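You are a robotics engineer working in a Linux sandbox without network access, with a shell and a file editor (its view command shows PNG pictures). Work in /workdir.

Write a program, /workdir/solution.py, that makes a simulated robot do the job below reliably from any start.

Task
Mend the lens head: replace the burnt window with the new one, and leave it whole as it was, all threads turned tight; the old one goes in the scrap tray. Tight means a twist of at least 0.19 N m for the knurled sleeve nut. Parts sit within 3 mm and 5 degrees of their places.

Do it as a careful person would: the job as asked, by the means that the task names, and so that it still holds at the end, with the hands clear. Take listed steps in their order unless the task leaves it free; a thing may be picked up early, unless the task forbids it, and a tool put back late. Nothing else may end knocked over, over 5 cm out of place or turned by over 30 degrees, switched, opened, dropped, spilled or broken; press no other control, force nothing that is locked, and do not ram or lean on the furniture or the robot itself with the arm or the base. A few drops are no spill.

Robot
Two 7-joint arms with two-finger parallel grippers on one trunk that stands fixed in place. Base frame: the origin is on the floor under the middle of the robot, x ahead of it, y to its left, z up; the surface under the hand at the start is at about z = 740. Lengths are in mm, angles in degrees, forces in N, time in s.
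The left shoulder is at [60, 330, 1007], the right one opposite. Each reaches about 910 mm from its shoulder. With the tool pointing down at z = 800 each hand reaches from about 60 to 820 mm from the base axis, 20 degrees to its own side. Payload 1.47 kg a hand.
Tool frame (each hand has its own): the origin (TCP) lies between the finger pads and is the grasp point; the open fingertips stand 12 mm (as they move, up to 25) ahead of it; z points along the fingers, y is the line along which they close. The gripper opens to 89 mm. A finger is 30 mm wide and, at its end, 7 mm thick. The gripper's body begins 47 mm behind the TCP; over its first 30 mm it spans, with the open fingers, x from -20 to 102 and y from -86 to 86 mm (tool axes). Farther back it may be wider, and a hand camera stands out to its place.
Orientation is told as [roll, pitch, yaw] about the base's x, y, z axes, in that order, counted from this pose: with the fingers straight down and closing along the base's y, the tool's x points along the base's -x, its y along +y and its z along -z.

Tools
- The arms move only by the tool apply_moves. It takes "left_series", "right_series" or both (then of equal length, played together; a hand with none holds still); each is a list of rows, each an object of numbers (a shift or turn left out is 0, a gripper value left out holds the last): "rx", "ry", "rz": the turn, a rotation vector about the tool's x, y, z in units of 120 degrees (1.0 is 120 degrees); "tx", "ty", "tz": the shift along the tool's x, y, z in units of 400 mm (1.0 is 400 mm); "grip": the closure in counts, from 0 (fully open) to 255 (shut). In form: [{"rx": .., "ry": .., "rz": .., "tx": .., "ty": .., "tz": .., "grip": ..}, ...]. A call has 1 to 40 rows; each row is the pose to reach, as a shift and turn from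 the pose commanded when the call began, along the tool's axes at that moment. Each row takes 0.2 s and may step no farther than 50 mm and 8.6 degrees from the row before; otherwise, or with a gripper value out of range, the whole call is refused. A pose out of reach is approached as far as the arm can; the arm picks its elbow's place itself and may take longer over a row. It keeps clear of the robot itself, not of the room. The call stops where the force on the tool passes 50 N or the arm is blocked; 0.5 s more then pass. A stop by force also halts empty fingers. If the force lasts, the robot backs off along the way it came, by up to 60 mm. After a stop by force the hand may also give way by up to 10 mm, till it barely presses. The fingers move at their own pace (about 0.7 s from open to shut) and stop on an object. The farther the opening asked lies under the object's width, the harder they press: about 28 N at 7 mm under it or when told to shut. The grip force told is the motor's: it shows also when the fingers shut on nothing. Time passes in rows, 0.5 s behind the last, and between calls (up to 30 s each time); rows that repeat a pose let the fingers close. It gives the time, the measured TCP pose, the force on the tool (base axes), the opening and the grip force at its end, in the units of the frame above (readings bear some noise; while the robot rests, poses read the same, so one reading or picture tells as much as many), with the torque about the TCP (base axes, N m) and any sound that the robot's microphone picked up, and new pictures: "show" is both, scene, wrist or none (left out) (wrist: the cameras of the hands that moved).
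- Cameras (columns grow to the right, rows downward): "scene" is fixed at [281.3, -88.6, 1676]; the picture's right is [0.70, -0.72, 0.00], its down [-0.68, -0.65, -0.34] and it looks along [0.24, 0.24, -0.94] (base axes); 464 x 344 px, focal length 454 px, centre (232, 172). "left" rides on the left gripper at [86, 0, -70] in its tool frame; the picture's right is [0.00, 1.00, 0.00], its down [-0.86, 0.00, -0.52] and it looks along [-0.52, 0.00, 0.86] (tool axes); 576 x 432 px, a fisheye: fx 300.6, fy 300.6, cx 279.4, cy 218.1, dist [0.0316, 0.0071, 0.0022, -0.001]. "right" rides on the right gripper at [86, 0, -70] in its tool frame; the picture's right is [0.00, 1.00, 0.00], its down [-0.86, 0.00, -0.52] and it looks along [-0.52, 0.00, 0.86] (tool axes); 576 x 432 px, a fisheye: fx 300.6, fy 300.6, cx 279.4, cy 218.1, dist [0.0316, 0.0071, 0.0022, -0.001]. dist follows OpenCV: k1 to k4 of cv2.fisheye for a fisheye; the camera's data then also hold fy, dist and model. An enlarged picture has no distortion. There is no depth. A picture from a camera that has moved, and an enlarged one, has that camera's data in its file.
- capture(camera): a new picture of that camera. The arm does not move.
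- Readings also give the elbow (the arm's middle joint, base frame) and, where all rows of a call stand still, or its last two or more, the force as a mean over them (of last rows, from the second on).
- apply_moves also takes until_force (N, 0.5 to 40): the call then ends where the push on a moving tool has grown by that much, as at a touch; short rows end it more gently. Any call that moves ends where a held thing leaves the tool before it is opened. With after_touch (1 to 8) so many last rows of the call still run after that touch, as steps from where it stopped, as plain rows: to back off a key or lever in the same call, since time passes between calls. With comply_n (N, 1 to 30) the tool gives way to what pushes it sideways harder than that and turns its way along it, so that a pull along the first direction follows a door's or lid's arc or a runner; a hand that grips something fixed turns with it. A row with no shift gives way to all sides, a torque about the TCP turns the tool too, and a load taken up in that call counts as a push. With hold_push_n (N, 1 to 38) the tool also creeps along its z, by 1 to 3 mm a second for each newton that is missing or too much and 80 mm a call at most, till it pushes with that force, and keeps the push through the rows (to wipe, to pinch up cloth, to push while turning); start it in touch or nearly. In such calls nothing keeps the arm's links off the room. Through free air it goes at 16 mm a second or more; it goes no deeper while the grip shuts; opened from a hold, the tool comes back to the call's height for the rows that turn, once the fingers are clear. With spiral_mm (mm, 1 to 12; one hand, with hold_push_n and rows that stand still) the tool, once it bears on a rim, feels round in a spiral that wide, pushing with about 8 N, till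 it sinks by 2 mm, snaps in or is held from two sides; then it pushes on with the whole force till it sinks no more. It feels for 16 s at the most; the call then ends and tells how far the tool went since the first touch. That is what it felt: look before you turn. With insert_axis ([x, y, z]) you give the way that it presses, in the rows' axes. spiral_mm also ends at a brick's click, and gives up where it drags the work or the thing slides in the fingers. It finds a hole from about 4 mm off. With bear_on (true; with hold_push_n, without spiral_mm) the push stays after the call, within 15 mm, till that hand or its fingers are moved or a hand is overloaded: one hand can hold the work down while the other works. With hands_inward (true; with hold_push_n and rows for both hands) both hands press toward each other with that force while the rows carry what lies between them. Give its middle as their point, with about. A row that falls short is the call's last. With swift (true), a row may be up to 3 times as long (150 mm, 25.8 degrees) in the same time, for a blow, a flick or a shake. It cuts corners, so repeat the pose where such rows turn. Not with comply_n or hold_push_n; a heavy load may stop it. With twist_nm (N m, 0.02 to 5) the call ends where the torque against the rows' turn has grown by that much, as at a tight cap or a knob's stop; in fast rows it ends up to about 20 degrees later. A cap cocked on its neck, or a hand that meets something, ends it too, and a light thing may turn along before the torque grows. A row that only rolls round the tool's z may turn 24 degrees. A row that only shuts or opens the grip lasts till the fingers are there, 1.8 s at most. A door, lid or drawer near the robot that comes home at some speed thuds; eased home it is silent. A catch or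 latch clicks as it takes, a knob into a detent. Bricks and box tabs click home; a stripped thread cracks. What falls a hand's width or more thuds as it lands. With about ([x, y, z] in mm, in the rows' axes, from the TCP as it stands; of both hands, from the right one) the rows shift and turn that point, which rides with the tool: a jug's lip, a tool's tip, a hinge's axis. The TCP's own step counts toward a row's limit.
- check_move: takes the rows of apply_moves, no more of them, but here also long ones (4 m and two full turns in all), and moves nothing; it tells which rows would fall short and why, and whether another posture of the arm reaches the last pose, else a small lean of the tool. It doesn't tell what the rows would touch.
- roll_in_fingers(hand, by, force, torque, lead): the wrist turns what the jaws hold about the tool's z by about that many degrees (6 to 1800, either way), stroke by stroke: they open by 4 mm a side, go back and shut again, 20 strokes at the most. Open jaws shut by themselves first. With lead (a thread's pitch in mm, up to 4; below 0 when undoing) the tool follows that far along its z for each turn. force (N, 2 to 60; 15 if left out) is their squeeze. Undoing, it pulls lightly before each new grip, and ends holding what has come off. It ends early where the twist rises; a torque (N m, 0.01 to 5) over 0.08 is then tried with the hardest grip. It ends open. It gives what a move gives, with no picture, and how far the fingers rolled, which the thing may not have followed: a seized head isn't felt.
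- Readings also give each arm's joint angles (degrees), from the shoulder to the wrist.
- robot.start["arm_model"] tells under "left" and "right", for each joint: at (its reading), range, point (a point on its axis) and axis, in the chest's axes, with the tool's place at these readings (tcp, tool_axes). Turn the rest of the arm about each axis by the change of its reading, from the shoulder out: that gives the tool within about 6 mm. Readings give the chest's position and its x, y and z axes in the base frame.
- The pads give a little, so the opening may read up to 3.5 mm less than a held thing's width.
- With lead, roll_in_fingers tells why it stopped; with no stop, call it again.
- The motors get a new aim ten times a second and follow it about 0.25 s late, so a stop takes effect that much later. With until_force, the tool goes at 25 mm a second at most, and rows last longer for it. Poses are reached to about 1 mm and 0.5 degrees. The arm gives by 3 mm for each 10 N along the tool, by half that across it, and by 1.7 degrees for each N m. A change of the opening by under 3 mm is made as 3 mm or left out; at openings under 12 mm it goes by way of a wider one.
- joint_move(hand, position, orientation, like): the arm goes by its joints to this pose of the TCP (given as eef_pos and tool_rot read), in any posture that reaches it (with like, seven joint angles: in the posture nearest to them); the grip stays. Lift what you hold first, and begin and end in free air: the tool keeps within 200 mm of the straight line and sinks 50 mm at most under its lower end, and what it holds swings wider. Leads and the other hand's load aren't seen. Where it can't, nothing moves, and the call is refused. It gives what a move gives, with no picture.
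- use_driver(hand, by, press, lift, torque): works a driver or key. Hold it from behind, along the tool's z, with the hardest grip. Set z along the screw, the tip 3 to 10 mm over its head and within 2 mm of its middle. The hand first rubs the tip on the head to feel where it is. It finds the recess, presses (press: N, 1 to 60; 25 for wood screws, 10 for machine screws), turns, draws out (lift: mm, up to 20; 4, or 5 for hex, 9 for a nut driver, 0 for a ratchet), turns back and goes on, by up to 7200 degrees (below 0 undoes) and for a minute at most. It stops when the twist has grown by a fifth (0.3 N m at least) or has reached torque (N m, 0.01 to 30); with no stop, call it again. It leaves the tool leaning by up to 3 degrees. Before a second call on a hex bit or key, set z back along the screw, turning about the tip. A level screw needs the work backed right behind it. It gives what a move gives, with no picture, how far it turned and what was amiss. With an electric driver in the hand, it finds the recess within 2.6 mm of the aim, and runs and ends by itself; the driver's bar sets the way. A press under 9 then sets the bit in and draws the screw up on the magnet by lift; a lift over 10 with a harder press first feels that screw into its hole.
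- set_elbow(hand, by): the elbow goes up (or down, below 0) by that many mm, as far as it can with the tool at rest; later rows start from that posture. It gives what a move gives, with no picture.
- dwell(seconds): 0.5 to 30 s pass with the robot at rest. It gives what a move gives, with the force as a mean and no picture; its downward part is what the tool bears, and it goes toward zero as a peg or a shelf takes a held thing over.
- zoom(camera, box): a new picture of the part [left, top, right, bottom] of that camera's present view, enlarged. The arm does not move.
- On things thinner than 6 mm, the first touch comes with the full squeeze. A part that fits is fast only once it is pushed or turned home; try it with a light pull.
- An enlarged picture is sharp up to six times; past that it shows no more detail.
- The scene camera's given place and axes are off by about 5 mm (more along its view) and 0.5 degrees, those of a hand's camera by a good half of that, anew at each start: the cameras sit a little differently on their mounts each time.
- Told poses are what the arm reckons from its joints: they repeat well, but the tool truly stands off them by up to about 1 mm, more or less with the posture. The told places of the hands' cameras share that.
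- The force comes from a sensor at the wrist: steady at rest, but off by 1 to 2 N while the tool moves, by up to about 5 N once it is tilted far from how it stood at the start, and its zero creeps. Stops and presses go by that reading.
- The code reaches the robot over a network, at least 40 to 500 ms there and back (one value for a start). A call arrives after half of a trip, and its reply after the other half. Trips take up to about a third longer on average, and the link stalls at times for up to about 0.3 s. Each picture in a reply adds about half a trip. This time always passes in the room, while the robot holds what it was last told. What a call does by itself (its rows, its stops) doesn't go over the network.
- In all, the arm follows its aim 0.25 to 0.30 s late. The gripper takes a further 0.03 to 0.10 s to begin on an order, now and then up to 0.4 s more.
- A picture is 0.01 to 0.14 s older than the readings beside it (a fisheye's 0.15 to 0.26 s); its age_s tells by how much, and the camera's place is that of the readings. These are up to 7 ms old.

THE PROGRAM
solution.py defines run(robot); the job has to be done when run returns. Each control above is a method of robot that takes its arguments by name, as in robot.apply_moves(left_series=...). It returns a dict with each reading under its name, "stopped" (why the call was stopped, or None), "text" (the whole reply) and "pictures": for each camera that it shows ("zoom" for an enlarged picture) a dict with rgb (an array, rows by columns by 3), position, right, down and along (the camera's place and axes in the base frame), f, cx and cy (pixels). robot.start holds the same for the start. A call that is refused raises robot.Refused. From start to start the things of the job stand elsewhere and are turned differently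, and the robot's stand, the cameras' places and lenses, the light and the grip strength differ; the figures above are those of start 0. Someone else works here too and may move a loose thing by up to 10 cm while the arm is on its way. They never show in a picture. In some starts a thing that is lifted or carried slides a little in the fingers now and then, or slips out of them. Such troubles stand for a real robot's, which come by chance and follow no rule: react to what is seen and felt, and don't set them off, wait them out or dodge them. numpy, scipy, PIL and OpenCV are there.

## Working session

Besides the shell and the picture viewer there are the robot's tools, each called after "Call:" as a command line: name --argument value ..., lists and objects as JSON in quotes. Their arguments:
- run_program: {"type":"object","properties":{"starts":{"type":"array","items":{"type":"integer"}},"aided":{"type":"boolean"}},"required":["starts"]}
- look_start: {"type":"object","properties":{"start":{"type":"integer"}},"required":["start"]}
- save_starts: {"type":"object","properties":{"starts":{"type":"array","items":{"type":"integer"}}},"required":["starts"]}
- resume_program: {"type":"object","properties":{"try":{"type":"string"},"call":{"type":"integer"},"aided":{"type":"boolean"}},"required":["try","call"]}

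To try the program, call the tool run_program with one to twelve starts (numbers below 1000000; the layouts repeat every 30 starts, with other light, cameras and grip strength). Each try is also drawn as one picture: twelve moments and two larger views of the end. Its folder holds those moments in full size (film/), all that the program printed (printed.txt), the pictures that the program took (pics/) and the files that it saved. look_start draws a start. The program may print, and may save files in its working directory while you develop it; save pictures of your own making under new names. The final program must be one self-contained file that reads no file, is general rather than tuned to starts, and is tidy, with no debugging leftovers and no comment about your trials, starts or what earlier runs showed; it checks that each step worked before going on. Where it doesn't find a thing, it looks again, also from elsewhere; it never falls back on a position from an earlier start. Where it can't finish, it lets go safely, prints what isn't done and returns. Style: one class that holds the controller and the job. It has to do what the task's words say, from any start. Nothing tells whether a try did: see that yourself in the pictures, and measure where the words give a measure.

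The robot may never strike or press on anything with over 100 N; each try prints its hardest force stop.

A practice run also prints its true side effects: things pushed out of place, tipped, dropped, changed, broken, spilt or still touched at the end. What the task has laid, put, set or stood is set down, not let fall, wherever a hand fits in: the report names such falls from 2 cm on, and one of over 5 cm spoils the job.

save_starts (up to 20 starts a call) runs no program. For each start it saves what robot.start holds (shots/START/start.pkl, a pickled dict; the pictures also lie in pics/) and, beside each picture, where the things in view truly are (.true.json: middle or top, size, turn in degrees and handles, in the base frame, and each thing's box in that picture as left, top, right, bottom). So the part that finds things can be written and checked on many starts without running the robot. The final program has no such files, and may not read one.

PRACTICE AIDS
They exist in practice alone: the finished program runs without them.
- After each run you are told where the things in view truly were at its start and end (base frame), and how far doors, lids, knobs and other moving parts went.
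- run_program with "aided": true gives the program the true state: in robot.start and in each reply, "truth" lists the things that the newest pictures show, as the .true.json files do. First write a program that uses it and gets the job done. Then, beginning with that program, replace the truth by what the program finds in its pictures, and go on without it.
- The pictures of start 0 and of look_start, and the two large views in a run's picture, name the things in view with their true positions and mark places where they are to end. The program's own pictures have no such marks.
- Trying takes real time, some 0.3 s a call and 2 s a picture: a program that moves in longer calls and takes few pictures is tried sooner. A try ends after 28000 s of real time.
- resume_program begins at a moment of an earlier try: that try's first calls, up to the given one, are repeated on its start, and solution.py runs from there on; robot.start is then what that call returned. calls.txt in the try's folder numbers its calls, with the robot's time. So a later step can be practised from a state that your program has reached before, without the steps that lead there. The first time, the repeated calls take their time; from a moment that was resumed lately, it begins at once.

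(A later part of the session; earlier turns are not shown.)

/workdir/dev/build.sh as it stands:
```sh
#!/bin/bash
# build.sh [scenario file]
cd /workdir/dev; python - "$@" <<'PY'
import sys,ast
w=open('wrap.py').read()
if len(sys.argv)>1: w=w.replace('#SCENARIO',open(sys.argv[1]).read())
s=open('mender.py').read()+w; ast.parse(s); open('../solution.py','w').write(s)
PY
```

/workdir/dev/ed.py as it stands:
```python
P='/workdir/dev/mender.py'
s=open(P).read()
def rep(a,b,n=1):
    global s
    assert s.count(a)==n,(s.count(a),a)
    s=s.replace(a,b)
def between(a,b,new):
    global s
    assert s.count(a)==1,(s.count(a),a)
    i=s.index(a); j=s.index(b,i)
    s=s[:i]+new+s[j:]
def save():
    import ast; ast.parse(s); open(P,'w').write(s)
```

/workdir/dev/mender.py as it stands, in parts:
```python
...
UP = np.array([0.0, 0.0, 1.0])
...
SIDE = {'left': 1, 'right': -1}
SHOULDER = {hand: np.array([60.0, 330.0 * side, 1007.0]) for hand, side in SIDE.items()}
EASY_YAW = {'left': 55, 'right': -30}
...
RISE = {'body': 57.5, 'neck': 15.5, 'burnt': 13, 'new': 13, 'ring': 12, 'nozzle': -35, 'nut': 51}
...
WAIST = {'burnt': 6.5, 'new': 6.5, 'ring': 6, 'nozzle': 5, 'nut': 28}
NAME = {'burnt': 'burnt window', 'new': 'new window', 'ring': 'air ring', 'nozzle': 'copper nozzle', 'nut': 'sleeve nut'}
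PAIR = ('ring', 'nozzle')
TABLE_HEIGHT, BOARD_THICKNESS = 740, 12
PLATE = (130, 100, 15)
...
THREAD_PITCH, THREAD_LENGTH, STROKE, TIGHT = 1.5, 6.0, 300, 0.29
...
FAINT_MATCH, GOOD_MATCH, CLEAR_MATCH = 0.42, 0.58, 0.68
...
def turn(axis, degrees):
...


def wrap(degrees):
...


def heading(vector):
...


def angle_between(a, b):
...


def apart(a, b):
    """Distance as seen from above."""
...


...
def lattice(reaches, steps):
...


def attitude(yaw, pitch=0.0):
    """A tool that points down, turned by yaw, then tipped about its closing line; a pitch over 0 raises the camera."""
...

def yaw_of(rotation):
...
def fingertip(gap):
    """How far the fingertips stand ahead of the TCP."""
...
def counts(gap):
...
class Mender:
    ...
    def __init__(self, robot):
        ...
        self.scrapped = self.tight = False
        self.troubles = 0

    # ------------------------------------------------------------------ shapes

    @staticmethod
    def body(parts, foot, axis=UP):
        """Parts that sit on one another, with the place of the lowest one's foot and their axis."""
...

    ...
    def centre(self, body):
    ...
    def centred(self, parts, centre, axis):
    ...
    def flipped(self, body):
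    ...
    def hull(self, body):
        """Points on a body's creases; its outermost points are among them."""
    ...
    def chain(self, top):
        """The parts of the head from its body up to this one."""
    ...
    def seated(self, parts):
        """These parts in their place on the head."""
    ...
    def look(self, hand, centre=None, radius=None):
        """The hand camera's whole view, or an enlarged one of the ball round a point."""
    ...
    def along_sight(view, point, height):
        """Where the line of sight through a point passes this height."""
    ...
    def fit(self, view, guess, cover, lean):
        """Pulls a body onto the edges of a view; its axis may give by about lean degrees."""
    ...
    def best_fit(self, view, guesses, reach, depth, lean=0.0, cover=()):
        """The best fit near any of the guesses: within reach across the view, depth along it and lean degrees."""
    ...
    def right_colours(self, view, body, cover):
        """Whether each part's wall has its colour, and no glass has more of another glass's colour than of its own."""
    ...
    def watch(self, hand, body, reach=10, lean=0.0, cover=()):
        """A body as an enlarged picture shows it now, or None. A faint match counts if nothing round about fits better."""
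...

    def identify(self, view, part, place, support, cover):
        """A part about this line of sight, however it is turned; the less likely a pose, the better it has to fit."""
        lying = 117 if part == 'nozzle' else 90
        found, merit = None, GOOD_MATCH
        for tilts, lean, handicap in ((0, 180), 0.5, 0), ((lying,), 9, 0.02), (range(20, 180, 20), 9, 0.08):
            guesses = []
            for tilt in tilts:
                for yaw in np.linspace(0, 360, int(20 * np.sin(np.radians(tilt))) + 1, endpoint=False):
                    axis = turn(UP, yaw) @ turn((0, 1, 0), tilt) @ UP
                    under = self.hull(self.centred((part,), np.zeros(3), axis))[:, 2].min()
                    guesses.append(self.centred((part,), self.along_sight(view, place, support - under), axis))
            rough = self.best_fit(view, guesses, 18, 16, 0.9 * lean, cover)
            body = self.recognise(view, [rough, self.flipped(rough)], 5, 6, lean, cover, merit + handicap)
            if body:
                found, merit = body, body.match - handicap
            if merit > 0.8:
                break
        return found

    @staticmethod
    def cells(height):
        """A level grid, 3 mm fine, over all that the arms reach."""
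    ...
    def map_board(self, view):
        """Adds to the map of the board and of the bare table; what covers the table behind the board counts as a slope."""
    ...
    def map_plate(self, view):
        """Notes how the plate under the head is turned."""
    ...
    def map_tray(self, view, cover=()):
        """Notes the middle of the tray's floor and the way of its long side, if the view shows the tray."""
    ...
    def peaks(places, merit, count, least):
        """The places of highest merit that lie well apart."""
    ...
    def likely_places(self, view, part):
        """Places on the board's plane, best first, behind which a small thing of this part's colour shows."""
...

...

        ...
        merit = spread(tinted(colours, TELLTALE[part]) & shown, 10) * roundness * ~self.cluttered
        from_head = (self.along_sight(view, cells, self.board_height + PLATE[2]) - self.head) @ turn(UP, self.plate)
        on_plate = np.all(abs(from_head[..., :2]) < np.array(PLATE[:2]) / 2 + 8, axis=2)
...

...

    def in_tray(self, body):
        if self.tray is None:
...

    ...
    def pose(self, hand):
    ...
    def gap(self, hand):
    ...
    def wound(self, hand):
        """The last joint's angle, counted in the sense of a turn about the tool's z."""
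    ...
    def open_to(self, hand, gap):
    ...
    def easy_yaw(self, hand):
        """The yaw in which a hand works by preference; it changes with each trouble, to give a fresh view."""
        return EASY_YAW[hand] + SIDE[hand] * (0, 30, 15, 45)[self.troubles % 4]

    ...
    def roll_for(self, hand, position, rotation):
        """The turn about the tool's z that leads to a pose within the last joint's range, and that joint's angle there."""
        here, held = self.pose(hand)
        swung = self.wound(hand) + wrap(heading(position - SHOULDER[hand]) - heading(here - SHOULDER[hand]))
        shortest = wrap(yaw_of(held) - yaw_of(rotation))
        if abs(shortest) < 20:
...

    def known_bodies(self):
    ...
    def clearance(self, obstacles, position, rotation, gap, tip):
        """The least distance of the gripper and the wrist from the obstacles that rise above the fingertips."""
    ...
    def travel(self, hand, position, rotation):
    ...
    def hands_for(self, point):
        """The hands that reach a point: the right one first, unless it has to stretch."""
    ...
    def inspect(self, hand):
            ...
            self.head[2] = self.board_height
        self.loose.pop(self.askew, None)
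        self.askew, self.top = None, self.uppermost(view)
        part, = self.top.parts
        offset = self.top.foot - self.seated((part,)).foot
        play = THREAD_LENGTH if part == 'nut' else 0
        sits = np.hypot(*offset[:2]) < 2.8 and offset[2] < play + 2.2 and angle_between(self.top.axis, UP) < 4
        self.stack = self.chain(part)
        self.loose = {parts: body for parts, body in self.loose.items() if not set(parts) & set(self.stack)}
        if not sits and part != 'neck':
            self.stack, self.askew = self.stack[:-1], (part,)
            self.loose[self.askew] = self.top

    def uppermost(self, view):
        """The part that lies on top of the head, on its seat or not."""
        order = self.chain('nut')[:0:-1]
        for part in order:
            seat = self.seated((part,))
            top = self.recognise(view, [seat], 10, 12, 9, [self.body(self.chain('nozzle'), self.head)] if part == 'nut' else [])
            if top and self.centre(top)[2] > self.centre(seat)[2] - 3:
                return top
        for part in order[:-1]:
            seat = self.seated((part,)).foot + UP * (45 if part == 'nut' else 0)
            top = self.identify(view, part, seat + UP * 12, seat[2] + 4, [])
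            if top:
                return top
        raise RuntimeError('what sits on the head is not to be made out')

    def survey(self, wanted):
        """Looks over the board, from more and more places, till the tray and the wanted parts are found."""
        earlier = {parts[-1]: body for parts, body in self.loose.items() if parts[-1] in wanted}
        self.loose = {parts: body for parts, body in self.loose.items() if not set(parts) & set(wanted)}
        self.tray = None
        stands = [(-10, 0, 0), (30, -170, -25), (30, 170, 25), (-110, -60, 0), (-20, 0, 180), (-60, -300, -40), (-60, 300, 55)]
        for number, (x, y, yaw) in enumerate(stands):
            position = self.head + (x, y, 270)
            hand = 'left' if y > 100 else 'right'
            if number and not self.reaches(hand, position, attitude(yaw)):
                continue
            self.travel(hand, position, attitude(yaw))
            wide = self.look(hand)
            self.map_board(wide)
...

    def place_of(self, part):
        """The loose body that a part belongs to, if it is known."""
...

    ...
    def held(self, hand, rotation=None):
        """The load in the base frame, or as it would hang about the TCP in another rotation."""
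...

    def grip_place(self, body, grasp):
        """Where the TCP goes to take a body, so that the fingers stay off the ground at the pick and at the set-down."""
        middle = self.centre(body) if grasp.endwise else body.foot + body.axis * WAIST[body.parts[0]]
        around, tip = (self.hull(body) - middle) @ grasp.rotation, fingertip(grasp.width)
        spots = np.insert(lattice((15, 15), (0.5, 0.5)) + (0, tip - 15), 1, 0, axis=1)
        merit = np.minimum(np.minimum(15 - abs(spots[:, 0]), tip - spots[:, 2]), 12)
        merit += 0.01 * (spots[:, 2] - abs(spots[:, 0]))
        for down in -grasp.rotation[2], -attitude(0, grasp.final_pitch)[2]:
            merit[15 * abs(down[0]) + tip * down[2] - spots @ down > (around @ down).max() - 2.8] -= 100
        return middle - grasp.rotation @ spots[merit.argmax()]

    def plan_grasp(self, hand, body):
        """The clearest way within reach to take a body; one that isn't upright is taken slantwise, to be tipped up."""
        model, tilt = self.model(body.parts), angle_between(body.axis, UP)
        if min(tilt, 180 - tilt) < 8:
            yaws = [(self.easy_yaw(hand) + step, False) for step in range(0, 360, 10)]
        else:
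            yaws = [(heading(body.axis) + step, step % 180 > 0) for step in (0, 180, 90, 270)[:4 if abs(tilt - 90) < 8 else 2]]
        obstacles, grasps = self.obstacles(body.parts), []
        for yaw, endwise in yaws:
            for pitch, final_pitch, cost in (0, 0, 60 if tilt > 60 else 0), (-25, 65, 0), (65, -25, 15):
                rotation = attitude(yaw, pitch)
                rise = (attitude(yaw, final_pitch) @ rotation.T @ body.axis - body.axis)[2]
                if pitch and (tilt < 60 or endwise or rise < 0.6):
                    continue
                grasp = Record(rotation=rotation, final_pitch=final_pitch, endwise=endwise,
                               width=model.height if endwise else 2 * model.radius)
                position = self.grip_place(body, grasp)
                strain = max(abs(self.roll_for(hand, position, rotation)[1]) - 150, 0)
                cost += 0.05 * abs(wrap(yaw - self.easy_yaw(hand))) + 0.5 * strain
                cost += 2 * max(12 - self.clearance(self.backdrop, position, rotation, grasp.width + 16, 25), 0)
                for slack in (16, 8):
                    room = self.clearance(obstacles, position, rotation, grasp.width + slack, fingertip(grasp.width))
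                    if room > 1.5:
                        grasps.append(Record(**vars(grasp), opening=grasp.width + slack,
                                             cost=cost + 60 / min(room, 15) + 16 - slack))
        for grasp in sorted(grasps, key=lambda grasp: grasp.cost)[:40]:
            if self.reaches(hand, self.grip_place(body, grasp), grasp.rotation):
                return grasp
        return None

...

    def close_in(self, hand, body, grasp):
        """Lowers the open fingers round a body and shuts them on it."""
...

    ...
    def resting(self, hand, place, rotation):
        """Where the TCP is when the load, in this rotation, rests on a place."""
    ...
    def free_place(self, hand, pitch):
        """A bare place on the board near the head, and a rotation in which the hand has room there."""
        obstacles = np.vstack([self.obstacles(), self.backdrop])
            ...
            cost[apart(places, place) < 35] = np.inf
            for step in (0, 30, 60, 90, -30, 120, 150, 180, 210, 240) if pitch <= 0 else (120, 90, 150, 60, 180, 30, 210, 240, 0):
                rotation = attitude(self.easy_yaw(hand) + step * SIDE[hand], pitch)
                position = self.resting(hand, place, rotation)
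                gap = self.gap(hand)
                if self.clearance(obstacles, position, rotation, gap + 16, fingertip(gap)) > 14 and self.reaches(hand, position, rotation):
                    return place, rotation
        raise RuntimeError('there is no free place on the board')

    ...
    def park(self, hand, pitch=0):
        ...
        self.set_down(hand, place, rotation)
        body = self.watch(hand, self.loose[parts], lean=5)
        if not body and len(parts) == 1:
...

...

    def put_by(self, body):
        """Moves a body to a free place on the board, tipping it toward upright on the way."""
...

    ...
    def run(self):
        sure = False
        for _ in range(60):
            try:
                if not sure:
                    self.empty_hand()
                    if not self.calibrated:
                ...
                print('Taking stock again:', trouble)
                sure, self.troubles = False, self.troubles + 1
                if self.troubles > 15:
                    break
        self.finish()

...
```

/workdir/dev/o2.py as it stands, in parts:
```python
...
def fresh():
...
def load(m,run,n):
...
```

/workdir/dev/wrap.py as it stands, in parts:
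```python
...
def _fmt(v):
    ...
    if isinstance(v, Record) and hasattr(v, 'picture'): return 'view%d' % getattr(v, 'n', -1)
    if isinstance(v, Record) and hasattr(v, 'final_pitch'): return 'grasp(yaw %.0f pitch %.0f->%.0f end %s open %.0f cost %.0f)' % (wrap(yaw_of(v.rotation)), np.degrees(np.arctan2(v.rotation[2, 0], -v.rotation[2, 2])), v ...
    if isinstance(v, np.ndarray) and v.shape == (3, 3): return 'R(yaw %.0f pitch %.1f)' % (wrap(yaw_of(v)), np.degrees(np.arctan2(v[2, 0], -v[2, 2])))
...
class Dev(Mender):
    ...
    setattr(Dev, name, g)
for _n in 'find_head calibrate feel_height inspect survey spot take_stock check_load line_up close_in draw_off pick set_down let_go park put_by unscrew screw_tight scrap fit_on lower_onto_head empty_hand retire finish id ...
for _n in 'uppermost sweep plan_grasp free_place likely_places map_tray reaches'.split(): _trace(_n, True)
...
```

```bash
cd /workdir/dev; python - <<'EOF'
from ed import *
between("    def identify(self", "    @staticmethod\n    def cells", '''    def identify(self, view, part, place, support, cover):
        """A part about this line of sight, however it is turned; the less likely a pose, the better it has to fit."""
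        lying = 117 if part == 'nozzle' else 90
        found, merit, coloured = None, GOOD_MATCH, False
        for tilts, lean, handicap in ((0, 180), 0.5, 0), ((lying,), 9, 0.02), (range(15, 180, 15), 9, 0.08):
            if merit > 0.8 or len(tilts) > 2 and not coloured:
                break
            guesses = []
            for tilt in tilts:
                for yaw in np.linspace(0, 360, int(23 * np.sin(np.radians(tilt))) + 1, endpoint=False):
                    axis = turn(UP, yaw) @ turn((0, 1, 0), tilt) @ UP
                    under = self.hull(self.centred((part,), np.zeros(3), axis))[:, 2].min()
                    guesses.append(self.centred((part,), self.along_sight(view, place, support - under), axis))
            rough = self.best_fit(view, guesses, 18, 16, 0.9 * lean, cover)
            coloured = coloured or self.right_colours(view, rough, cover)
            body = self.recognise(view, [rough, self.flipped(rough)], 5, 6, lean, cover, merit + handicap)
            if body:
                found, merit = body, body.match - handicap
        return found

''')
between("        from_head = (self.along_sight(view, cells", "    def in_tray", '''        on_plate = self.ground(self.along_sight(view, cells, self.board_height + PLATE[2]), 8) > self.board_height
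        merit[on_plate | (self.inland < -10)] *= 0.3
        return self.peaks(cells.reshape(-1, 3), merit.ravel(), 6, 0.003)

    def ground(self, points, margin=0.0):
        """The height of the plate, the board or the table under each point, with the first two grown by a margin."""
        index = np.clip((points - self.cells(0)[0, 0])[..., :2] / 3 + 0.5, 0, np.subtract(self.inland.shape, 1)).astype(int)
        on_board = self.inland[index[..., 0], index[..., 1]] > -margin
        on_plate = np.all(abs((points - self.head) @ turn(UP, self.plate))[..., :2] < np.divide(PLATE[:2], 2) + margin, axis=-1)
        return self.board_height + np.where(on_plate, PLATE[2], np.where(on_board, 0, -BOARD_THICKNESS))

    def on_ground(self, body):
        """Whether a body neither hangs in the air nor sinks into the ground."""
        points = self.hull(body)
        return (points[:, 2] - self.ground(points, 8)).min() < 9 and (points[:, 2] - self.ground(points, -8)).min() > -8

''')
rep("""        swung = self.wound(hand) + wrap(heading(position - SHOULDER[hand]) - heading(here - SHOULDER[hand]))
""","""        bearing, wound = heading(here - SHOULDER[hand]), self.wound(hand)
        if held[2, 2] > -0.98:
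            wound += wrap(bearing - yaw_of(held) + 180 - wound)
        swung = wound + wrap(heading(position - SHOULDER[hand]) - bearing)
""")
rep("""        \"\"\"The turn about the tool's z that leads to a pose within the last joint's range, and that joint's angle there.\"\"\"""",
"""        \"\"\"The turn of the plumb tool that leads to a pose within the last joint's range, and that joint's angle there.\"\"\"""")
between("        self.loose.pop(self.askew, None)", "    def place_of(self", '''        self.loose.pop(self.askew, None)
        self.askew, self.top = None, self.uppermost(view)
        part, = self.top.parts
        offset = self.top.foot - self.seated((part,)).foot
        play = THREAD_LENGTH if part == 'nut' else 0
        sits = np.hypot(*offset[:2]) < 7 and offset[2] < play + 2.5 and angle_between(self.top.axis, UP) < 4
        self.stack = self.chain(part)
        self.loose = {parts: body for parts, body in self.loose.items() if not set(parts) & set(self.stack)}
        if not sits and part != 'neck':
            self.stack, self.askew = self.stack[:-1], (part,)
            self.loose[self.askew] = self.top

    def uppermost(self, view):
        """The part that lies on top of the head, on its seat or not."""
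        for part in self.chain('nut')[:0:-1]:
            if self.place_of(part):
                continue
            seat, cover = self.seated((part,)), self.enclosed(part)
            top = self.recognise(view, [seat], 10, 12, 9, cover)
            if part != 'neck' and not (top and top.match > CLEAR_MATCH):
                support = seat.foot + UP * (25 if part == 'nut' else 2)
                askew = self.identify(view, part, support + UP * self.model(seat.parts).height * 0.6, support[2], [])
                top = askew if askew and (not top or askew.match > top.match + 0.08) else top
            if top and self.centre(top)[2] > self.centre(seat)[2] - 3:
                return top
        raise RuntimeError('what sits on the head is not to be made out')

    def enclosed(self, part):
        """What a part on the head has inside it."""
        return [self.body(self.chain('nozzle'), self.head)] if part == 'nut' else []

    def survey(self, wanted):
        """Looks over the board, from more and more places, till the tray and the wanted parts are found."""
        earlier = {parts[-1]: body for parts, body in self.loose.items() if parts[-1] in wanted}
        self.loose = {parts: body for parts, body in self.loose.items() if not set(parts) & set(wanted)}
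        self.tray = None
        stands = [(-10, 0, 0), (30, -170, -25), (30, 170, 25), (-110, -60, 0), (-20, 0, 180), (-60, -300, -40), (-60, 300, 55)]
        for number, (x, y, yaw) in enumerate(stands):
            hand = 'left' if y > 100 else 'right'
            position, rotation = self.head + (x, y, 270), attitude(yaw + (self.easy_yaw(hand) - EASY_YAW[hand]) / 2)
            if number and not self.reaches(hand, position, rotation):
                continue
            self.travel(hand, position, rotation)
            wide = self.look(hand)
            self.map_board(wide)
            if number == 0:
                self.map_plate(wide)
            if self.tray is None:
                self.map_tray(wide)
            for part in sorted(wanted, key=lambda part: part not in earlier):
                if not self.place_of(part):
                    self.spot(hand, wide, part, earlier.get(part) if number == 0 else None)
            if self.tray and all(self.place_of(part) for part in wanted):
                return

    def spot(self, hand, wide, part, earlier):
        """Searches one view for a part, first where it was last known to be, and notes the best find."""
        others, places, finds = self.known_bodies(), self.likely_places(wide, part), []
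        if earlier:
            places.insert(0, self.centre(earlier))
        for place in places:
            place = self.along_sight(wide, place, self.board_height + 20)
            view = self.look(hand, place, 62)
            body = self.identify(view, part, place, self.ground(place), others)
            if body and part == 'nozzle':
                pair = self.recognise(view, [self.body(PAIR, body.foot - body.axis * RISE['ring'], body.axis)], 2, 3, 3, others)
                body = pair if pair and self.on_ground(pair) else body
            if not (body and self.on_ground(body) and self.hands_for(body.foot)):
                continue
            if all(np.linalg.norm(self.centre(body) - self.centre(other)) > 8 for other in others):
                if body.match > CLEAR_MATCH or self.ground(body.foot, 20) >= self.board_height:
                    finds.append(body)
                if body.match > CLEAR_MATCH:
                    break
        if finds:
            body = max(finds, key=lambda find: find.match)
            self.loose[body.parts] = body

''')
between("    def grip_place(self", "    def close_in(self", '''    def grip_place(self, body, grasp):
        """Where the TCP goes to take a body, so that the fingers stay off the ground at the pick and at the set-down."""
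        middle = self.centre(body) if grasp.endwise else body.foot + body.axis * WAIST[body.parts[0]]
        around, tip = (self.hull(body) - middle) @ grasp.rotation, fingertip(grasp.width)
        spots = np.insert(lattice((15, 15), (0.5, 0.5)) + (0, tip - 15), 1, 0, axis=1)
        merit = np.minimum(np.minimum(15 - abs(spots[:, 0]), tip - spots[:, 2]), grasp.depth)
        merit += 0.01 * (spots[:, 2] - abs(spots[:, 0]))
        for down in -grasp.rotation[2], -attitude(0, grasp.final_pitch)[2]:
            merit[15 * abs(down[0]) + tip * down[2] - spots @ down > (around @ down).max() - 2.8] -= 100
        return middle - grasp.rotation @ spots[merit.argmax()]

    def approaches(self, hand, body):
        """The ways to take a body, each with the pitch in which to set it down again and the tilt that is then left."""
        tilt = angle_between(body.axis, UP)
        if min(tilt, 180 - tilt) < 8:
            yaws = [(self.easy_yaw(hand) + step, False) for step in range(0, 360, 10)]
        else:
            yaws = [(heading(body.axis) + step + skew, step % 180 > 0)
                    for step in (0, 180, 90, 270)[:4 if abs(tilt - 90) < 8 else 2] for skew in (0, -4, 4)]
        for yaw, endwise in yaws:
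            yield yaw, endwise, 0, 0, tilt
            for pitch in () if tilt < 20 or endwise else (0, -25, 65):
                axis = body.axis @ attitude(yaw, pitch)
                left, final_pitch = min((angle_between(attitude(0, final) @ axis, UP), final) for final in range(-25, 66, 5))
                if final_pitch != pitch and (left < 55 or abs(left - 90) < 10 and tilt > 150):
                    yield yaw, endwise, pitch, final_pitch, left

    def plan_grasp(self, hand, body):
        """The clearest way within reach to take a body and bring it nearest to upright."""
        model, obstacles, grasps = self.model(body.parts), self.obstacles(body.parts), []
        for yaw, endwise, pitch, final_pitch, tilt in self.approaches(hand, body):
            for depth in (12, 4):
                grasp = Record(rotation=attitude(yaw, pitch), final_pitch=final_pitch, endwise=endwise, depth=depth,
                               width=model.height if endwise else 2 * model.radius)
                position = self.grip_place(body, grasp)
                strain = max(abs(self.roll_for(hand, position, grasp.rotation)[1]) - 150, 0)
                cost = 0.6 * tilt + 0.25 * abs(pitch) + 3 * (12 - depth) + 0.05 * abs(wrap(yaw - self.easy_yaw(hand))) + 0.5 * strain
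                cost += 2 * max(12 - self.clearance(self.backdrop, position, grasp.rotation, grasp.width + 16, 25), 0)
                for slack in (16, 8):
                    room = self.clearance(obstacles, position, grasp.rotation, grasp.width + slack, fingertip(grasp.width))
                    if room > 1.5:
                        grasps.append(Record(**vars(grasp), opening=grasp.width + slack, cost=cost + 60 / min(room, 15) + 16 - slack))
        beyond = []
        for grasp in sorted(grasps, key=lambda grasp: grasp.cost):
            if not any(np.allclose(grasp.rotation, rotation, atol=0.15) for rotation in beyond):
                if self.reaches(hand, self.grip_place(body, grasp), grasp.rotation):
                    return grasp
                beyond.append(grasp.rotation)
        return None

    def behold(self, hand, body, cover=()):
        """A body as it lies now, even if it is loose and has tipped over."""
        seen = self.watch(hand, body, 12, 5, cover)
        if not seen and body.parts in self.loose and len(body.parts) == 1:
            place, support = self.centre(body), self.hull(body)[:, 2].min()
            others = [other for other in self.known_bodies() if other.parts != body.parts]
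            seen = self.identify(self.look(hand, place, 62), body.parts[0], place, support, others)
        if not seen:
            raise RuntimeError(f'the {NAME[body.parts[0]]} is not where it was')
        return seen

    def line_up(self, hand, body):
        """Brings the open fingers over a body till it is seen there at rest; gives the grasp and the body as it lies."""
        for _ in range(4):
            grasp = self.plan_grasp(hand, body)
            if not grasp:
                raise RuntimeError(f'the {hand} hand finds no way to take the {NAME[body.parts[0]]}')
            planned, cover = body, self.enclosed(body.parts[-1]) if body.parts[-1] in self.stack else []
            for looks in range(4):
                hover = self.grip_place(body, grasp) + UP * (np.ptp(self.hull(body)[:, 2]) + (20 if cover else 10))
                if not looks or np.linalg.norm(hover - self.pose(hand)[0]) > 2.5:
                    self.travel(hand, hover, grasp.rotation)
                self.open_to(hand, grasp.opening)
                before, body = body, self.behold(hand, body, cover)
                if apart(body.foot, planned.foot) > 7 or angle_between(body.axis, planned.axis) > 4:
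                    break
                if looks and np.linalg.norm(body.foot - before.foot) < 1:
                    return grasp, body
        raise RuntimeError(f'the {NAME[body.parts[0]]} does not keep still')

''')
rep("""            for step in (0, 30, 60, 90, -30, 120, 150, 180, 210, 240) if pitch <= 0 else (120, 90, 150, 60, 180, 30, 210, 240, 0):
                rotation = attitude(self.easy_yaw(hand) + step * SIDE[hand], pitch)
""","""            for step in 0, 30, 60, -30, 90, -60, 120, 150, 180, 210:
                rotation = attitude((self.easy_yaw(hand) if pitch <= 0 else 100 * SIDE[hand]) + step * SIDE[hand], pitch)
""")
between("        body = self.watch(hand, self.loose[parts], lean=5)", "    def put_by(self", '''        self.loose[parts] = self.behold(hand, self.loose[parts])

    def taker(self, body):
        """The hand that can take a body."""
        for hand in self.hands_for(body.foot):
            if self.plan_grasp(hand, body):
                return hand
        raise RuntimeError(f'no hand finds a way to take the {NAME[body.parts[0]]}')

''')
rep("        self.troubles = 0\n","        self.troubles = []\n")
rep("[self.troubles % 4]","[len(self.troubles) % 4]")
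rep("""                sure, self.troubles = False, self.troubles + 1
                if self.troubles > 15:
                    break
""","""                sure = False
                self.troubles.append(str(trouble))
                if len(self.troubles) > 20 or self.troubles[-4:].count(str(trouble)) == 4:
                    break
""")
save()
EOF
cat > scen2.py <<'EOF'
import os, re
def hooks(m):
    n = int(re.search(r'start(\d+)', os.getcwd())[1]); rng = np.random.default_rng(n + SEED); left = [3]
    normal = m.play
    def play(hand, rows, **stop):
        moving = any('tz' in r for r in rows)
        if m.load and moving and left[0] and len(rows) > 2 and rng.random() < RATE * min(len(rows), 10):
            b = m.held(hand)
            if m.hull(b)[:, 2].min() > m.board_height + 25:
                k = int(rng.integers(0, len(rows) - 1)); left[0] -= 1
                rows = [dict(r, grip=counts(m.gap(hand) + 8)) if i >= k else r for i, r in enumerate(rows[:k + 3])]
                _log('DROP', _fmt(b), k, len(rows)); m.call('apply_moves', **{hand + '_series': rows}, **stop); m.load = None
                m.call('dwell', seconds=1)
                raise RuntimeError('dropped on purpose %d' % left[0])
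        return normal(hand, rows, **stop)
    m.play = play
SEED, RATE = 0, 0.022
EOF
sed -i "s/spot take_stock/spot take_stock behold/; s/open %.0f cost %.0f)' %/depth %d open %.0f cost %.0f)' %/; s/v.endwise, v.opening, v.cost/v.endwise, v.depth, v.opening, v.cost/" wrap.py; ./build.sh scen2.py; python -c "
from o2 import *
m=fresh(); v,tr=load(m,'014_start9',12); m.map_board(v); m.map_plate(v); print(m.ground(np.array([[567,-20,0],[480,-20,0],[300,0,0.]])), m.ground(np.array([480,-20,0.])), m.likely_places(v,'new'))
for b in m.body(('new',),[450,-50,752]), m.body(('new',),[450,-50,772],[1,0,0]), m.body(('new',),[450,-50,771],[0,0,-1]),m.body(('nut',),[450,-50,771],[0.5,0,1]):
    t=time.time(); m.reaches=lambda *a:True; g=m.plan_grasp('right',b); print(m.on_ground(b), yaw_of(g.rotation), g.rotation[2], g.final_pitch,g.depth,g.cost,time.time()-t)
"
```

```text
[767. 752. 740.] 752.0400000000511 [array([ 615., -156.,  752.]), array([537.,  33., 752.]), array([531., -75., 752.]), array([612., -78., 752.]), array([ 588., -180.,  752.]), array([423., 288., 752.])]
True -29.999999999999993 [ 0.  0. -1.] 0 12 4.101254503157339 0.177048921585083
True -4.0 [ 0.  0. -1.] 0 12 59.3 0.1055753231048584
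True -29.999999999999993 [-0.4  0.  -0.9] 65 12 64.25 0.5590167045593262
True 0.0 [ 0.  0. -1.] -25 12 6.439030707372307 0.07622528076171875
```

```bash
cd /workdir/dev; python - <<'EOF'
from ed import *
rep("""                position = self.resting(hand, place, rotation)
                gap = self.gap(hand)
                if self.clearance(obstacles, position, rotation, gap + 16, fingertip(gap)) > 14 and self.reaches(hand, position, rotation):
                    return place, rotation
""","""                poses, axis, gap = [(self.resting(hand, place, rotation), rotation)], rotation @ self.load.axis, self.gap(hand)
                if abs(axis[2]) < 0.5:
                    poses.append((place + UP * 35, attitude(heading(-axis))))
                if all(self.clearance(obstacles, *pose, gap + 16, fingertip(gap)) > 14 for pose in poses) and self.reaches(hand, *poses[0]):
                    return place, rotation
""")
rep('''"""A bare place on the board near the head, and a rotation in which the hand has room there."""''','''"""A bare place near the head, and a rotation in which the hand has room there, also to tip up a lying load later."""''')
save()
EOF
./build.sh scen2.py
```

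```text
(no output)
```

Call:
run_program --starts '[10,11,12,13,14,15,16,17,18,19,60,61]' --aided true

```text
start 10: the program ran to its end; ended at 454 s after 255 calls; force stops 0; side effects: none; picture: runs/015_start10/film.png
truly, at the start (base frame, mm): new window middle [493.0, -86.0, 761.0], turned 121.0 degrees; copper nozzle middle [517.0, 80.0, 868.0], turned -90.0 degrees; knurled sleeve nut middle [517.0, 80.0, 840.0], turned -90.0 degrees; scrap tray top [527.0, 325.0, 756.0], turned -90.0 degrees; lens head middle [517.0, 80.0, 791.0], turned -90.0 degrees; teal kit board middle [482.0, 80.0, 746.0], turned -90.0 degrees; lens head leaflet middle [777.0, 21.0, 873.0], turned -87.0 degrees; scrap tray middle [527.0, 325.0, 766.0], turned -90.0 degrees
truly, at the end (base frame, mm): copper nozzle middle [516.0, 81.0, 868.0], turned -81.0 degrees; knurled sleeve nut middle [517.0, 80.0, 840.0], turned -115.0 degrees; burnt window middle [527.0, 324.0, 765.0], turned 73.0 degrees; scrap tray top [527.0, 325.0, 756.0], turned -90.0 degrees; scrap tray middle [527.0, 325.0, 766.0], turned -90.0 degrees
Taking stock again: dropped on purpose 2
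Taking stock again: the left hand was stopped: stopped in row 7 (left hand): the held thing left the tool; the
Taking stock again: dropped on purpose 1
The lens head is mended.

start 11: the program ran to its end; ended at 359 s after 252 calls; force stops 0; side effects: none; picture: runs/015_start11/film.png
truly, at the start (base frame, mm): new window middle [487.0, -205.0, 761.0], turned 18.0 degrees; copper nozzle middle [517.0, -70.0, 868.0], turned -90.0 degrees; knurled sleeve nut middle [517.0, -70.0, 840.0], turned -90.0 degrees; scrap tray top [527.0, 175.0, 756.0], turned -90.0 degrees; lens head middle [517.0, -70.0, 791.0], turned -90.0 degrees; teal kit board middle [482.0, -70.0, 746.0], turned -90.0 degrees; scrap tray middle [527.0, 175.0, 766.0], turned -90.0 degrees; lens head leaflet middle [754.0, -50.0, 873.0], turned -80.0 degrees
truly, at the end (base frame, mm): new window middle [517.0, -70.0, 834.0], turned 32.0 degrees; air ring middle [517.0, -70.0, 847.0], turned -103.0 degrees; copper nozzle middle [422.0, -126.0, 767.0], turned 81.0 degrees; knurled sleeve nut middle [410.0, -67.0, 777.0], turned -45.0 degrees; burnt window middle [528.0, 174.0, 765.0], turned -93.0 degrees; scrap tray top [527.0, 175.0, 756.0], turned -90.0 degrees; scrap tray middle [527.0, 175.0, 766.0], turned -90.0 degrees
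Taking stock again: dropped on purpose 2
Taking stock again: dropped on purpose 1
Taking stock again: the right hand was stopped: stopped in row 4 (right hand): the held thing left the tool; t
Taking stock again: dropped on purpose 0
Taking stock again: no hand finds a way to take the copper nozzle
Taking stock again: no hand finds a way to take the copper nozzle
Taking stock again: no hand finds a way to take the copper nozzle
Taking stock again: no hand finds a way to take the copper nozzle
Not done: the head is not whole; the sleeve nut is not tightened on the new window

start 12: the program ran to its end; ended at 459 s after 319 calls; force stops 0; side effects: none; picture: runs/015_start12/film.png
truly, at the start (base frame, mm): new window middle [506.0, -263.0, 761.0], turned -161.0 degrees; copper nozzle middle [567.0, -20.0, 868.0], turned -90.0 degrees; knurled sleeve nut middle [567.0, -20.0, 840.0], turned -90.0 degrees; scrap tray top [577.0, 225.0, 756.0], turned -90.0 degrees; scrap tray middle [577.0, 225.0, 766.0], turned -90.0 degrees; lens head middle [567.0, -20.0, 791.0], turned -90.0 degrees; teal kit board middle [532.0, -20.0, 746.0], turned -90.0 degrees
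truly, at the end (base frame, mm): new window middle [568.0, -19.0, 834.0], turned -156.0 degrees; air ring middle [487.0, -140.0, 775.0], turned 55.0 degrees; copper nozzle middle [497.0, -157.0, 766.0], turned 57.0 degrees; knurled sleeve nut middle [452.0, -50.0, 777.0], turned -105.0 degrees; burnt window middle [579.0, 222.0, 765.0], turned -96.0 degrees; scrap tray top [577.0, 225.0, 756.0], turned -90.0 degrees; scrap tray middle [577.0, 225.0, 766.0], turned -90.0 degrees
Taking stock again: the right hand was stopped: stopped in row 7 (right hand): the held thing left the tool; t
Taking stock again: the right hand was stopped: stopped in row 7 (right hand): the held thing left the tool; t
Taking stock again: dropped on purpose 2
Taking stock again: the right hand does not reach its pose
Taking stock again: dropped on purpose 1
Taking stock again: the air ring is not where it was
Taking stock again: the air ring is not where it was
Taking stock again: the air ring is not where it was
Taking stock again: the air ring is not where it was
Not done: the head is not whole; the sleeve nut is not tightened on the new window

start 13: the program ran to its end; ended at 337 s after 235 calls; force stops 0; side effects: none; picture: runs/015_start13/film.png
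truly, at the start (base frame, mm): new window middle [435.0, -159.0, 761.0], turned -77.0 degrees; copper nozzle middle [517.0, -20.0, 868.0], turned -90.0 degrees; knurled sleeve nut middle [517.0, -20.0, 840.0], turned -90.0 degrees; scrap tray top [527.0, 225.0, 756.0], turned -90.0 degrees; lens head middle [517.0, -20.0, 791.0], turned -90.0 degrees; teal kit board middle [482.0, -20.0, 746.0], turned -90.0 degrees; scrap tray middle [527.0, 225.0, 766.0], turned -90.0 degrees; lens head leaflet middle [766.0, 3.0, 873.0], turned -97.0 degrees
truly, at the end (base frame, mm): air ring middle [517.0, -19.0, 847.0], turned -78.0 degrees; copper nozzle middle [517.0, -19.0, 868.0], turned -78.0 degrees; knurled sleeve nut middle [517.0, -19.0, 840.0], turned -38.0 degrees; burnt window middle [520.0, 227.0, 765.0], turned -91.0 degrees; scrap tray top [527.0, 225.0, 756.0], turned -90.0 degrees; scrap tray middle [527.0, 225.0, 766.0], turned -90.0 degrees
Taking stock again: dropped on purpose 2
Taking stock again: dropped on purpose 1
Taking stock again: dropped on purpose 0
The lens head is mended.

start 14: the program ran to its end; ended at 406 s after 269 calls; force stops 0; side effects: none; picture: runs/015_start14/film.png
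truly, at the start (base frame, mm): new window middle [412.0, -381.0, 761.0], turned -46.0 degrees; copper nozzle middle [467.0, -120.0, 868.0], turned -90.0 degrees; knurled sleeve nut middle [467.0, -120.0, 840.0], turned -90.0 degrees; scrap tray top [477.0, 125.0, 756.0], turned -90.0 degrees; scrap tray middle [477.0, 125.0, 766.0], turned -90.0 degrees; lens head middle [467.0, -120.0, 791.0], turned -90.0 degrees; teal kit board middle [432.0, -120.0, 746.0], turned -90.0 degrees
truly, at the end (base frame, mm): copper nozzle middle [468.0, -119.0, 868.0], turned -117.0 degrees; knurled sleeve nut middle [467.0, -119.0, 840.0], turned -50.0 degrees; burnt window middle [477.0, 125.0, 765.0], turned -88.0 degrees; scrap tray top [477.0, 125.0, 756.0], turned -90.0 degrees; lens head middle [467.0, -119.0, 791.0], turned -90.0 degrees; scrap tray middle [477.0, 125.0, 766.0], turned -90.0 degrees; teal kit board middle [432.0, -120.0, 746.0], turned -90.0 degrees
Taking stock again: dropped on purpose 2
Taking stock again: dropped on purpose 1
Taking stock again: dropped on purpose 0
The lens head is mended.

start 15: the program ran to its end; ended at 474 s after 267 calls; force stops 0; side effects: none; picture: runs/015_start15/film.png
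truly, at the start (base frame, mm): new window middle [491.0, -226.0, 761.0], turned 12.0 degrees; copper nozzle middle [517.0, -20.0, 868.0], turned -90.0 degrees; knurled sleeve nut middle [517.0, -20.0, 840.0], turned -90.0 degrees; scrap tray top [527.0, 225.0, 756.0], turned -90.0 degrees; scrap tray middle [527.0, 225.0, 766.0], turned -90.0 degrees; lens head middle [517.0, -20.0, 791.0], turned -90.0 degrees; teal kit board middle [482.0, -20.0, 746.0], turned -90.0 degrees
truly, at the end (base frame, mm): copper nozzle middle [518.0, -20.0, 868.0], turned -90.0 degrees; knurled sleeve nut middle [518.0, -20.0, 840.0], turned 78.0 degrees; burnt window middle [527.0, 226.0, 765.0], turned -90.0 degrees; scrap tray top [527.0, 225.0, 756.0], turned -90.0 degrees; scrap tray middle [527.0, 225.0, 766.0], turned -90.0 degrees
Taking stock again: dropped on purpose 2
The lens head is mended.

start 16: the program ran to its end; ended at 590 s after 287 calls; force stops 0; side effects: none; picture: runs/015_start16/film.png
truly, at the start (base frame, mm): new window middle [522.0, -188.0, 761.0], turned -95.0 degrees; copper nozzle middle [517.0, -70.0, 868.0], turned -90.0 degrees; knurled sleeve nut middle [517.0, -70.0, 840.0], turned -90.0 degrees; scrap tray top [527.0, 175.0, 756.0], turned -90.0 degrees; lens head middle [517.0, -70.0, 791.0], turned -90.0 degrees; teal kit board middle [482.0, -70.0, 746.0], turned -90.0 degrees; scrap tray middle [527.0, 175.0, 766.0], turned -90.0 degrees
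truly, at the end (base frame, mm): new window middle [517.0, -70.0, 834.0], turned -153.0 degrees; air ring middle [420.0, -122.0, 774.0], turned -77.0 degrees; copper nozzle middle [401.0, -124.0, 766.0], turned -77.0 degrees; knurled sleeve nut middle [380.0, -75.0, 777.0], turned -136.0 degrees; burnt window middle [553.0, 146.0, 776.0], turned -177.0 degrees; scrap tray top [527.0, 175.0, 756.0], turned -90.0 degrees; scrap tray middle [527.0, 175.0, 766.0], turned -90.0 degrees
Taking stock again: dropped on purpose 2
Taking stock again: dropped on purpose 1
Taking stock again: dropped on purpose 0
Taking stock again: the right hand was stopped: stopped in row 6 (right hand): the held thing left the tool; t
Taking stock again: no hand finds a way to take the air ring
Taking stock again: no hand finds a way to take the air ring
Taking stock again: no hand finds a way to take the air ring
Taking stock again: no hand finds a way to take the air ring
Not done: the head is not whole; the sleeve nut is not tightened on the new window

start 17: the program ran to its end; ended at 582 s after 369 calls; force stops 0; side effects: none; picture: runs/015_start17/film.png
truly, at the start (base frame, mm): new window middle [449.0, -155.0, 761.0], turned 99.0 degrees; copper nozzle middle [467.0, 80.0, 868.0], turned -90.0 degrees; knurled sleeve nut middle [467.0, 80.0, 840.0], turned -90.0 degrees; scrap tray top [477.0, 325.0, 756.0], turned -90.0 degrees; scrap tray middle [477.0, 325.0, 766.0], turned -90.0 degrees; lens head middle [467.0, 80.0, 791.0], turned -90.0 degrees; teal kit board middle [432.0, 80.0, 746.0], turned -90.0 degrees; lens head leaflet middle [709.0, 66.0, 873.0], turned -96.0 degrees
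truly, at the end (base frame, mm): new window middle [466.0, 81.0, 834.0], turned 101.0 degrees; air ring middle [467.0, 81.0, 847.0], turned 136.0 degrees; copper nozzle middle [587.0, 50.0, 758.0], turned -153.0 degrees; knurled sleeve nut middle [353.0, 48.0, 777.0], turned -75.0 degrees; burnt window middle [478.0, 324.0, 765.0], turned -66.0 degrees; scrap tray top [477.0, 325.0, 756.0], turned -90.0 degrees; scrap tray middle [477.0, 325.0, 766.0], turned -90.0 degrees; blue t-shirt middle [643.0, -421.0, 786.0], its own corners (two of the hem, then the upper outer ends) [[686.0, -323.0, 742.0], [668.0, -355.0, 741.0], [604.0, -324.0, 771.0], [618.0, -325.0, 744.0]], the middle of its top edge [622.0, -479.0, 819.0], 12% lying open; lens head middle [467.0, 81.0, 791.0], turned -90.0 degrees; teal kit board middle [432.0, 80.0, 746.0], turned -90.0 degrees
Taking stock again: dropped on purpose 2
Taking stock again: dropped on purpose 1
Taking stock again: dropped on purpose 0
Taking stock again: the right hand finds no way to take the burnt window
Taking stock again: the copper nozzle is not where it was
Taking stock again: the fingers met something on the way to the copper nozzle
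Taking stock again: the fingers met something on the way to the copper nozzle
Taking stock again: the fingers met something on the way to the copper nozzle
Taking stock again: the fingers met something on the way to the copper nozzle
Not done: the head is not whole; the sleeve nut is not tightened on the new window

start 18: the program ran to its end; ended at 392 s after 269 calls; force stops 0; side effects: none; picture: runs/015_start18/film.png
truly, at the start (base frame, mm): new window middle [398.0, -198.0, 761.0], turned -174.0 degrees; copper nozzle middle [417.0, 30.0, 868.0], turned -90.0 degrees; knurled sleeve nut middle [417.0, 30.0, 840.0], turned -90.0 degrees; scrap tray top [427.0, 275.0, 756.0], turned -90.0 degrees; scrap tray middle [427.0, 275.0, 766.0], turned -90.0 degrees; lens head middle [417.0, 30.0, 791.0], turned -90.0 degrees; teal kit board middle [382.0, 30.0, 746.0], turned -90.0 degrees; lens head leaflet middle [632.0, -5.0, 873.0], turned -91.0 degrees
truly, at the end (base frame, mm): copper nozzle middle [411.0, 25.0, 868.0], turned -87.0 degrees; knurled sleeve nut middle [412.0, 24.0, 840.0], turned -161.0 degrees; burnt window middle [428.0, 274.0, 765.0], turned -90.0 degrees; scrap tray top [427.0, 275.0, 756.0], turned -90.0 degrees; scrap tray middle [427.0, 275.0, 766.0], turned -90.0 degrees; blue t-shirt middle [593.0, -471.0, 786.0], its own corners (two of the hem, then the upper outer ends) [[636.0, -373.0, 742.0], [617.0, -405.0, 741.0], [553.0, -374.0, 771.0], [567.0, -375.0, 744.0]], the middle of its top edge [572.0, -530.0, 819.0], 12% lying open
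Taking stock again: dropped on purpose 2
Taking stock again: dropped on purpose 1
The lens head is mended.

start 19: the program ran to its end; ended at 1361 s after 664 calls; force stops 0; side effects: lh nut is still touched; picture: runs/015_start19/film.png
truly, at the start (base frame, mm): new window middle [418.0, -367.0, 761.0], turned 93.0 degrees; copper nozzle middle [417.0, -70.0, 868.0], turned -90.0 degrees; knurled sleeve nut middle [417.0, -70.0, 840.0], turned -90.0 degrees; scrap tray top [427.0, 175.0, 756.0], turned -90.0 degrees; scrap tray middle [427.0, 175.0, 766.0], turned -90.0 degrees; lens head middle [417.0, -70.0, 791.0], turned -90.0 degrees; teal kit board middle [382.0, -70.0, 746.0], turned -90.0 degrees; lens head leaflet middle [696.0, -98.0, 873.0], turned -98.0 degrees
truly, at the end (base frame, mm): new window middle [417.0, -70.0, 834.0], turned 93.0 degrees; air ring middle [418.0, -70.0, 847.0], turned -141.0 degrees; copper nozzle middle [418.0, -70.0, 868.0], turned -141.0 degrees; knurled sleeve nut middle [85.0, 50.0, 766.0], turned -148.0 degrees; burnt window middle [429.0, 174.0, 765.0], turned -89.0 degrees; scrap tray top [427.0, 175.0, 756.0], turned -90.0 degrees; scrap tray middle [427.0, 175.0, 766.0], turned -90.0 degrees; lens head middle [417.0, -70.0, 791.0], turned -90.0 degrees; blue t-shirt middle [594.0, -571.0, 786.0], its own corners (two of the hem, then the upper outer ends) [[636.0, -473.0, 742.0], [618.0, -505.0, 741.0], [554.0, -474.0, 771.0], [568.0, -475.0, 744.0]], the middle of its top edge [572.0, -629.0, 819.0], 12% lying open; teal kit board middle [382.0, -70.0, 746.0], turned -90.0 degrees
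Taking stock again: dropped on purpose 2
Taking stock again: dropped on purpose 1
Taking stock again: no hand finds a way to take the air ring
Taking stock again: the air ring is not to be found
Taking stock again: no hand finds a way to take the air ring
Taking stock again: the air ring is not to be found
Taking stock again: the sleeve nut is not to be found
Taking stock again: the sleeve nut is not to be found
Taking stock again: the sleeve nut is not to be found
Taking stock again: the sleeve nut is not to be found
Not done: the head is not whole; the sleeve nut is not tightened on the new window

start 60: the program ran to its end; ended at 511 s after 350 calls; force stops 0; side effects: none; picture: runs/015_start60/film.png
truly, at the start (base frame, mm): new window middle [574.0, -103.0, 761.0], turned -99.0 degrees; copper nozzle middle [517.0, 30.0, 868.0], turned -90.0 degrees; knurled sleeve nut middle [517.0, 30.0, 840.0], turned -90.0 degrees; scrap tray top [527.0, 275.0, 756.0], turned -90.0 degrees; lens head middle [517.0, 30.0, 791.0], turned -90.0 degrees; teal kit board middle [482.0, 30.0, 746.0], turned -90.0 degrees; scrap tray middle [527.0, 275.0, 766.0], turned -90.0 degrees
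truly, at the end (base frame, mm): copper nozzle middle [502.0, 41.0, 868.0], turned 37.0 degrees; knurled sleeve nut middle [502.0, 41.0, 840.0], turned -51.0 degrees; burnt window middle [527.0, 275.0, 765.0], turned 99.0 degrees; scrap tray top [527.0, 275.0, 756.0], turned -90.0 degrees; scrap tray middle [527.0, 275.0, 766.0], turned -90.0 degrees
Taking stock again: the lens head did not stand still
Taking stock again: dropped on purpose 2
Taking stock again: the sleeve nut does not come off
Taking stock again: dropped on purpose 1
Taking stock again: dropped on purpose 0
Taking stock again: what sits on the head is not to be made out
Taking stock again: what sits on the head is not to be made out
The lens head is mended.

start 61: the program ran to its end; ended at 457 s after 248 calls; force stops 0; side effects: none; picture: runs/015_start61/film.png
truly, at the start (base frame, mm): new window middle [482.0, -236.0, 761.0], turned 150.0 degrees; copper nozzle middle [467.0, 30.0, 868.0], turned -90.0 degrees; knurled sleeve nut middle [467.0, 30.0, 840.0], turned -90.0 degrees; scrap tray top [477.0, 275.0, 756.0], turned -90.0 degrees; lens head middle [467.0, 30.0, 791.0], turned -90.0 degrees; scrap tray middle [477.0, 275.0, 766.0], turned -90.0 degrees; teal kit board middle [432.0, 30.0, 746.0], turned -90.0 degrees
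truly, at the end (base frame, mm): copper nozzle middle [466.0, 30.0, 868.0], turned -90.0 degrees; knurled sleeve nut middle [466.0, 30.0, 840.0], turned -68.0 degrees; burnt window middle [478.0, 273.0, 765.0], turned -91.0 degrees; scrap tray top [477.0, 275.0, 756.0], turned -90.0 degrees; scrap tray middle [477.0, 275.0, 766.0], turned -90.0 degrees; blue t-shirt middle [643.0, -471.0, 786.0], its own corners (two of the hem, then the upper outer ends) [[686.0, -373.0, 742.0], [668.0, -405.0, 741.0], [604.0, -374.0, 771.0], [618.0, -375.0, 744.0]], the middle of its top edge [622.0, -529.0, 819.0], 12% lying open
Taking stock again: dropped on purpose 2
Taking stock again: dropped on purpose 1
The lens head is mended.
```

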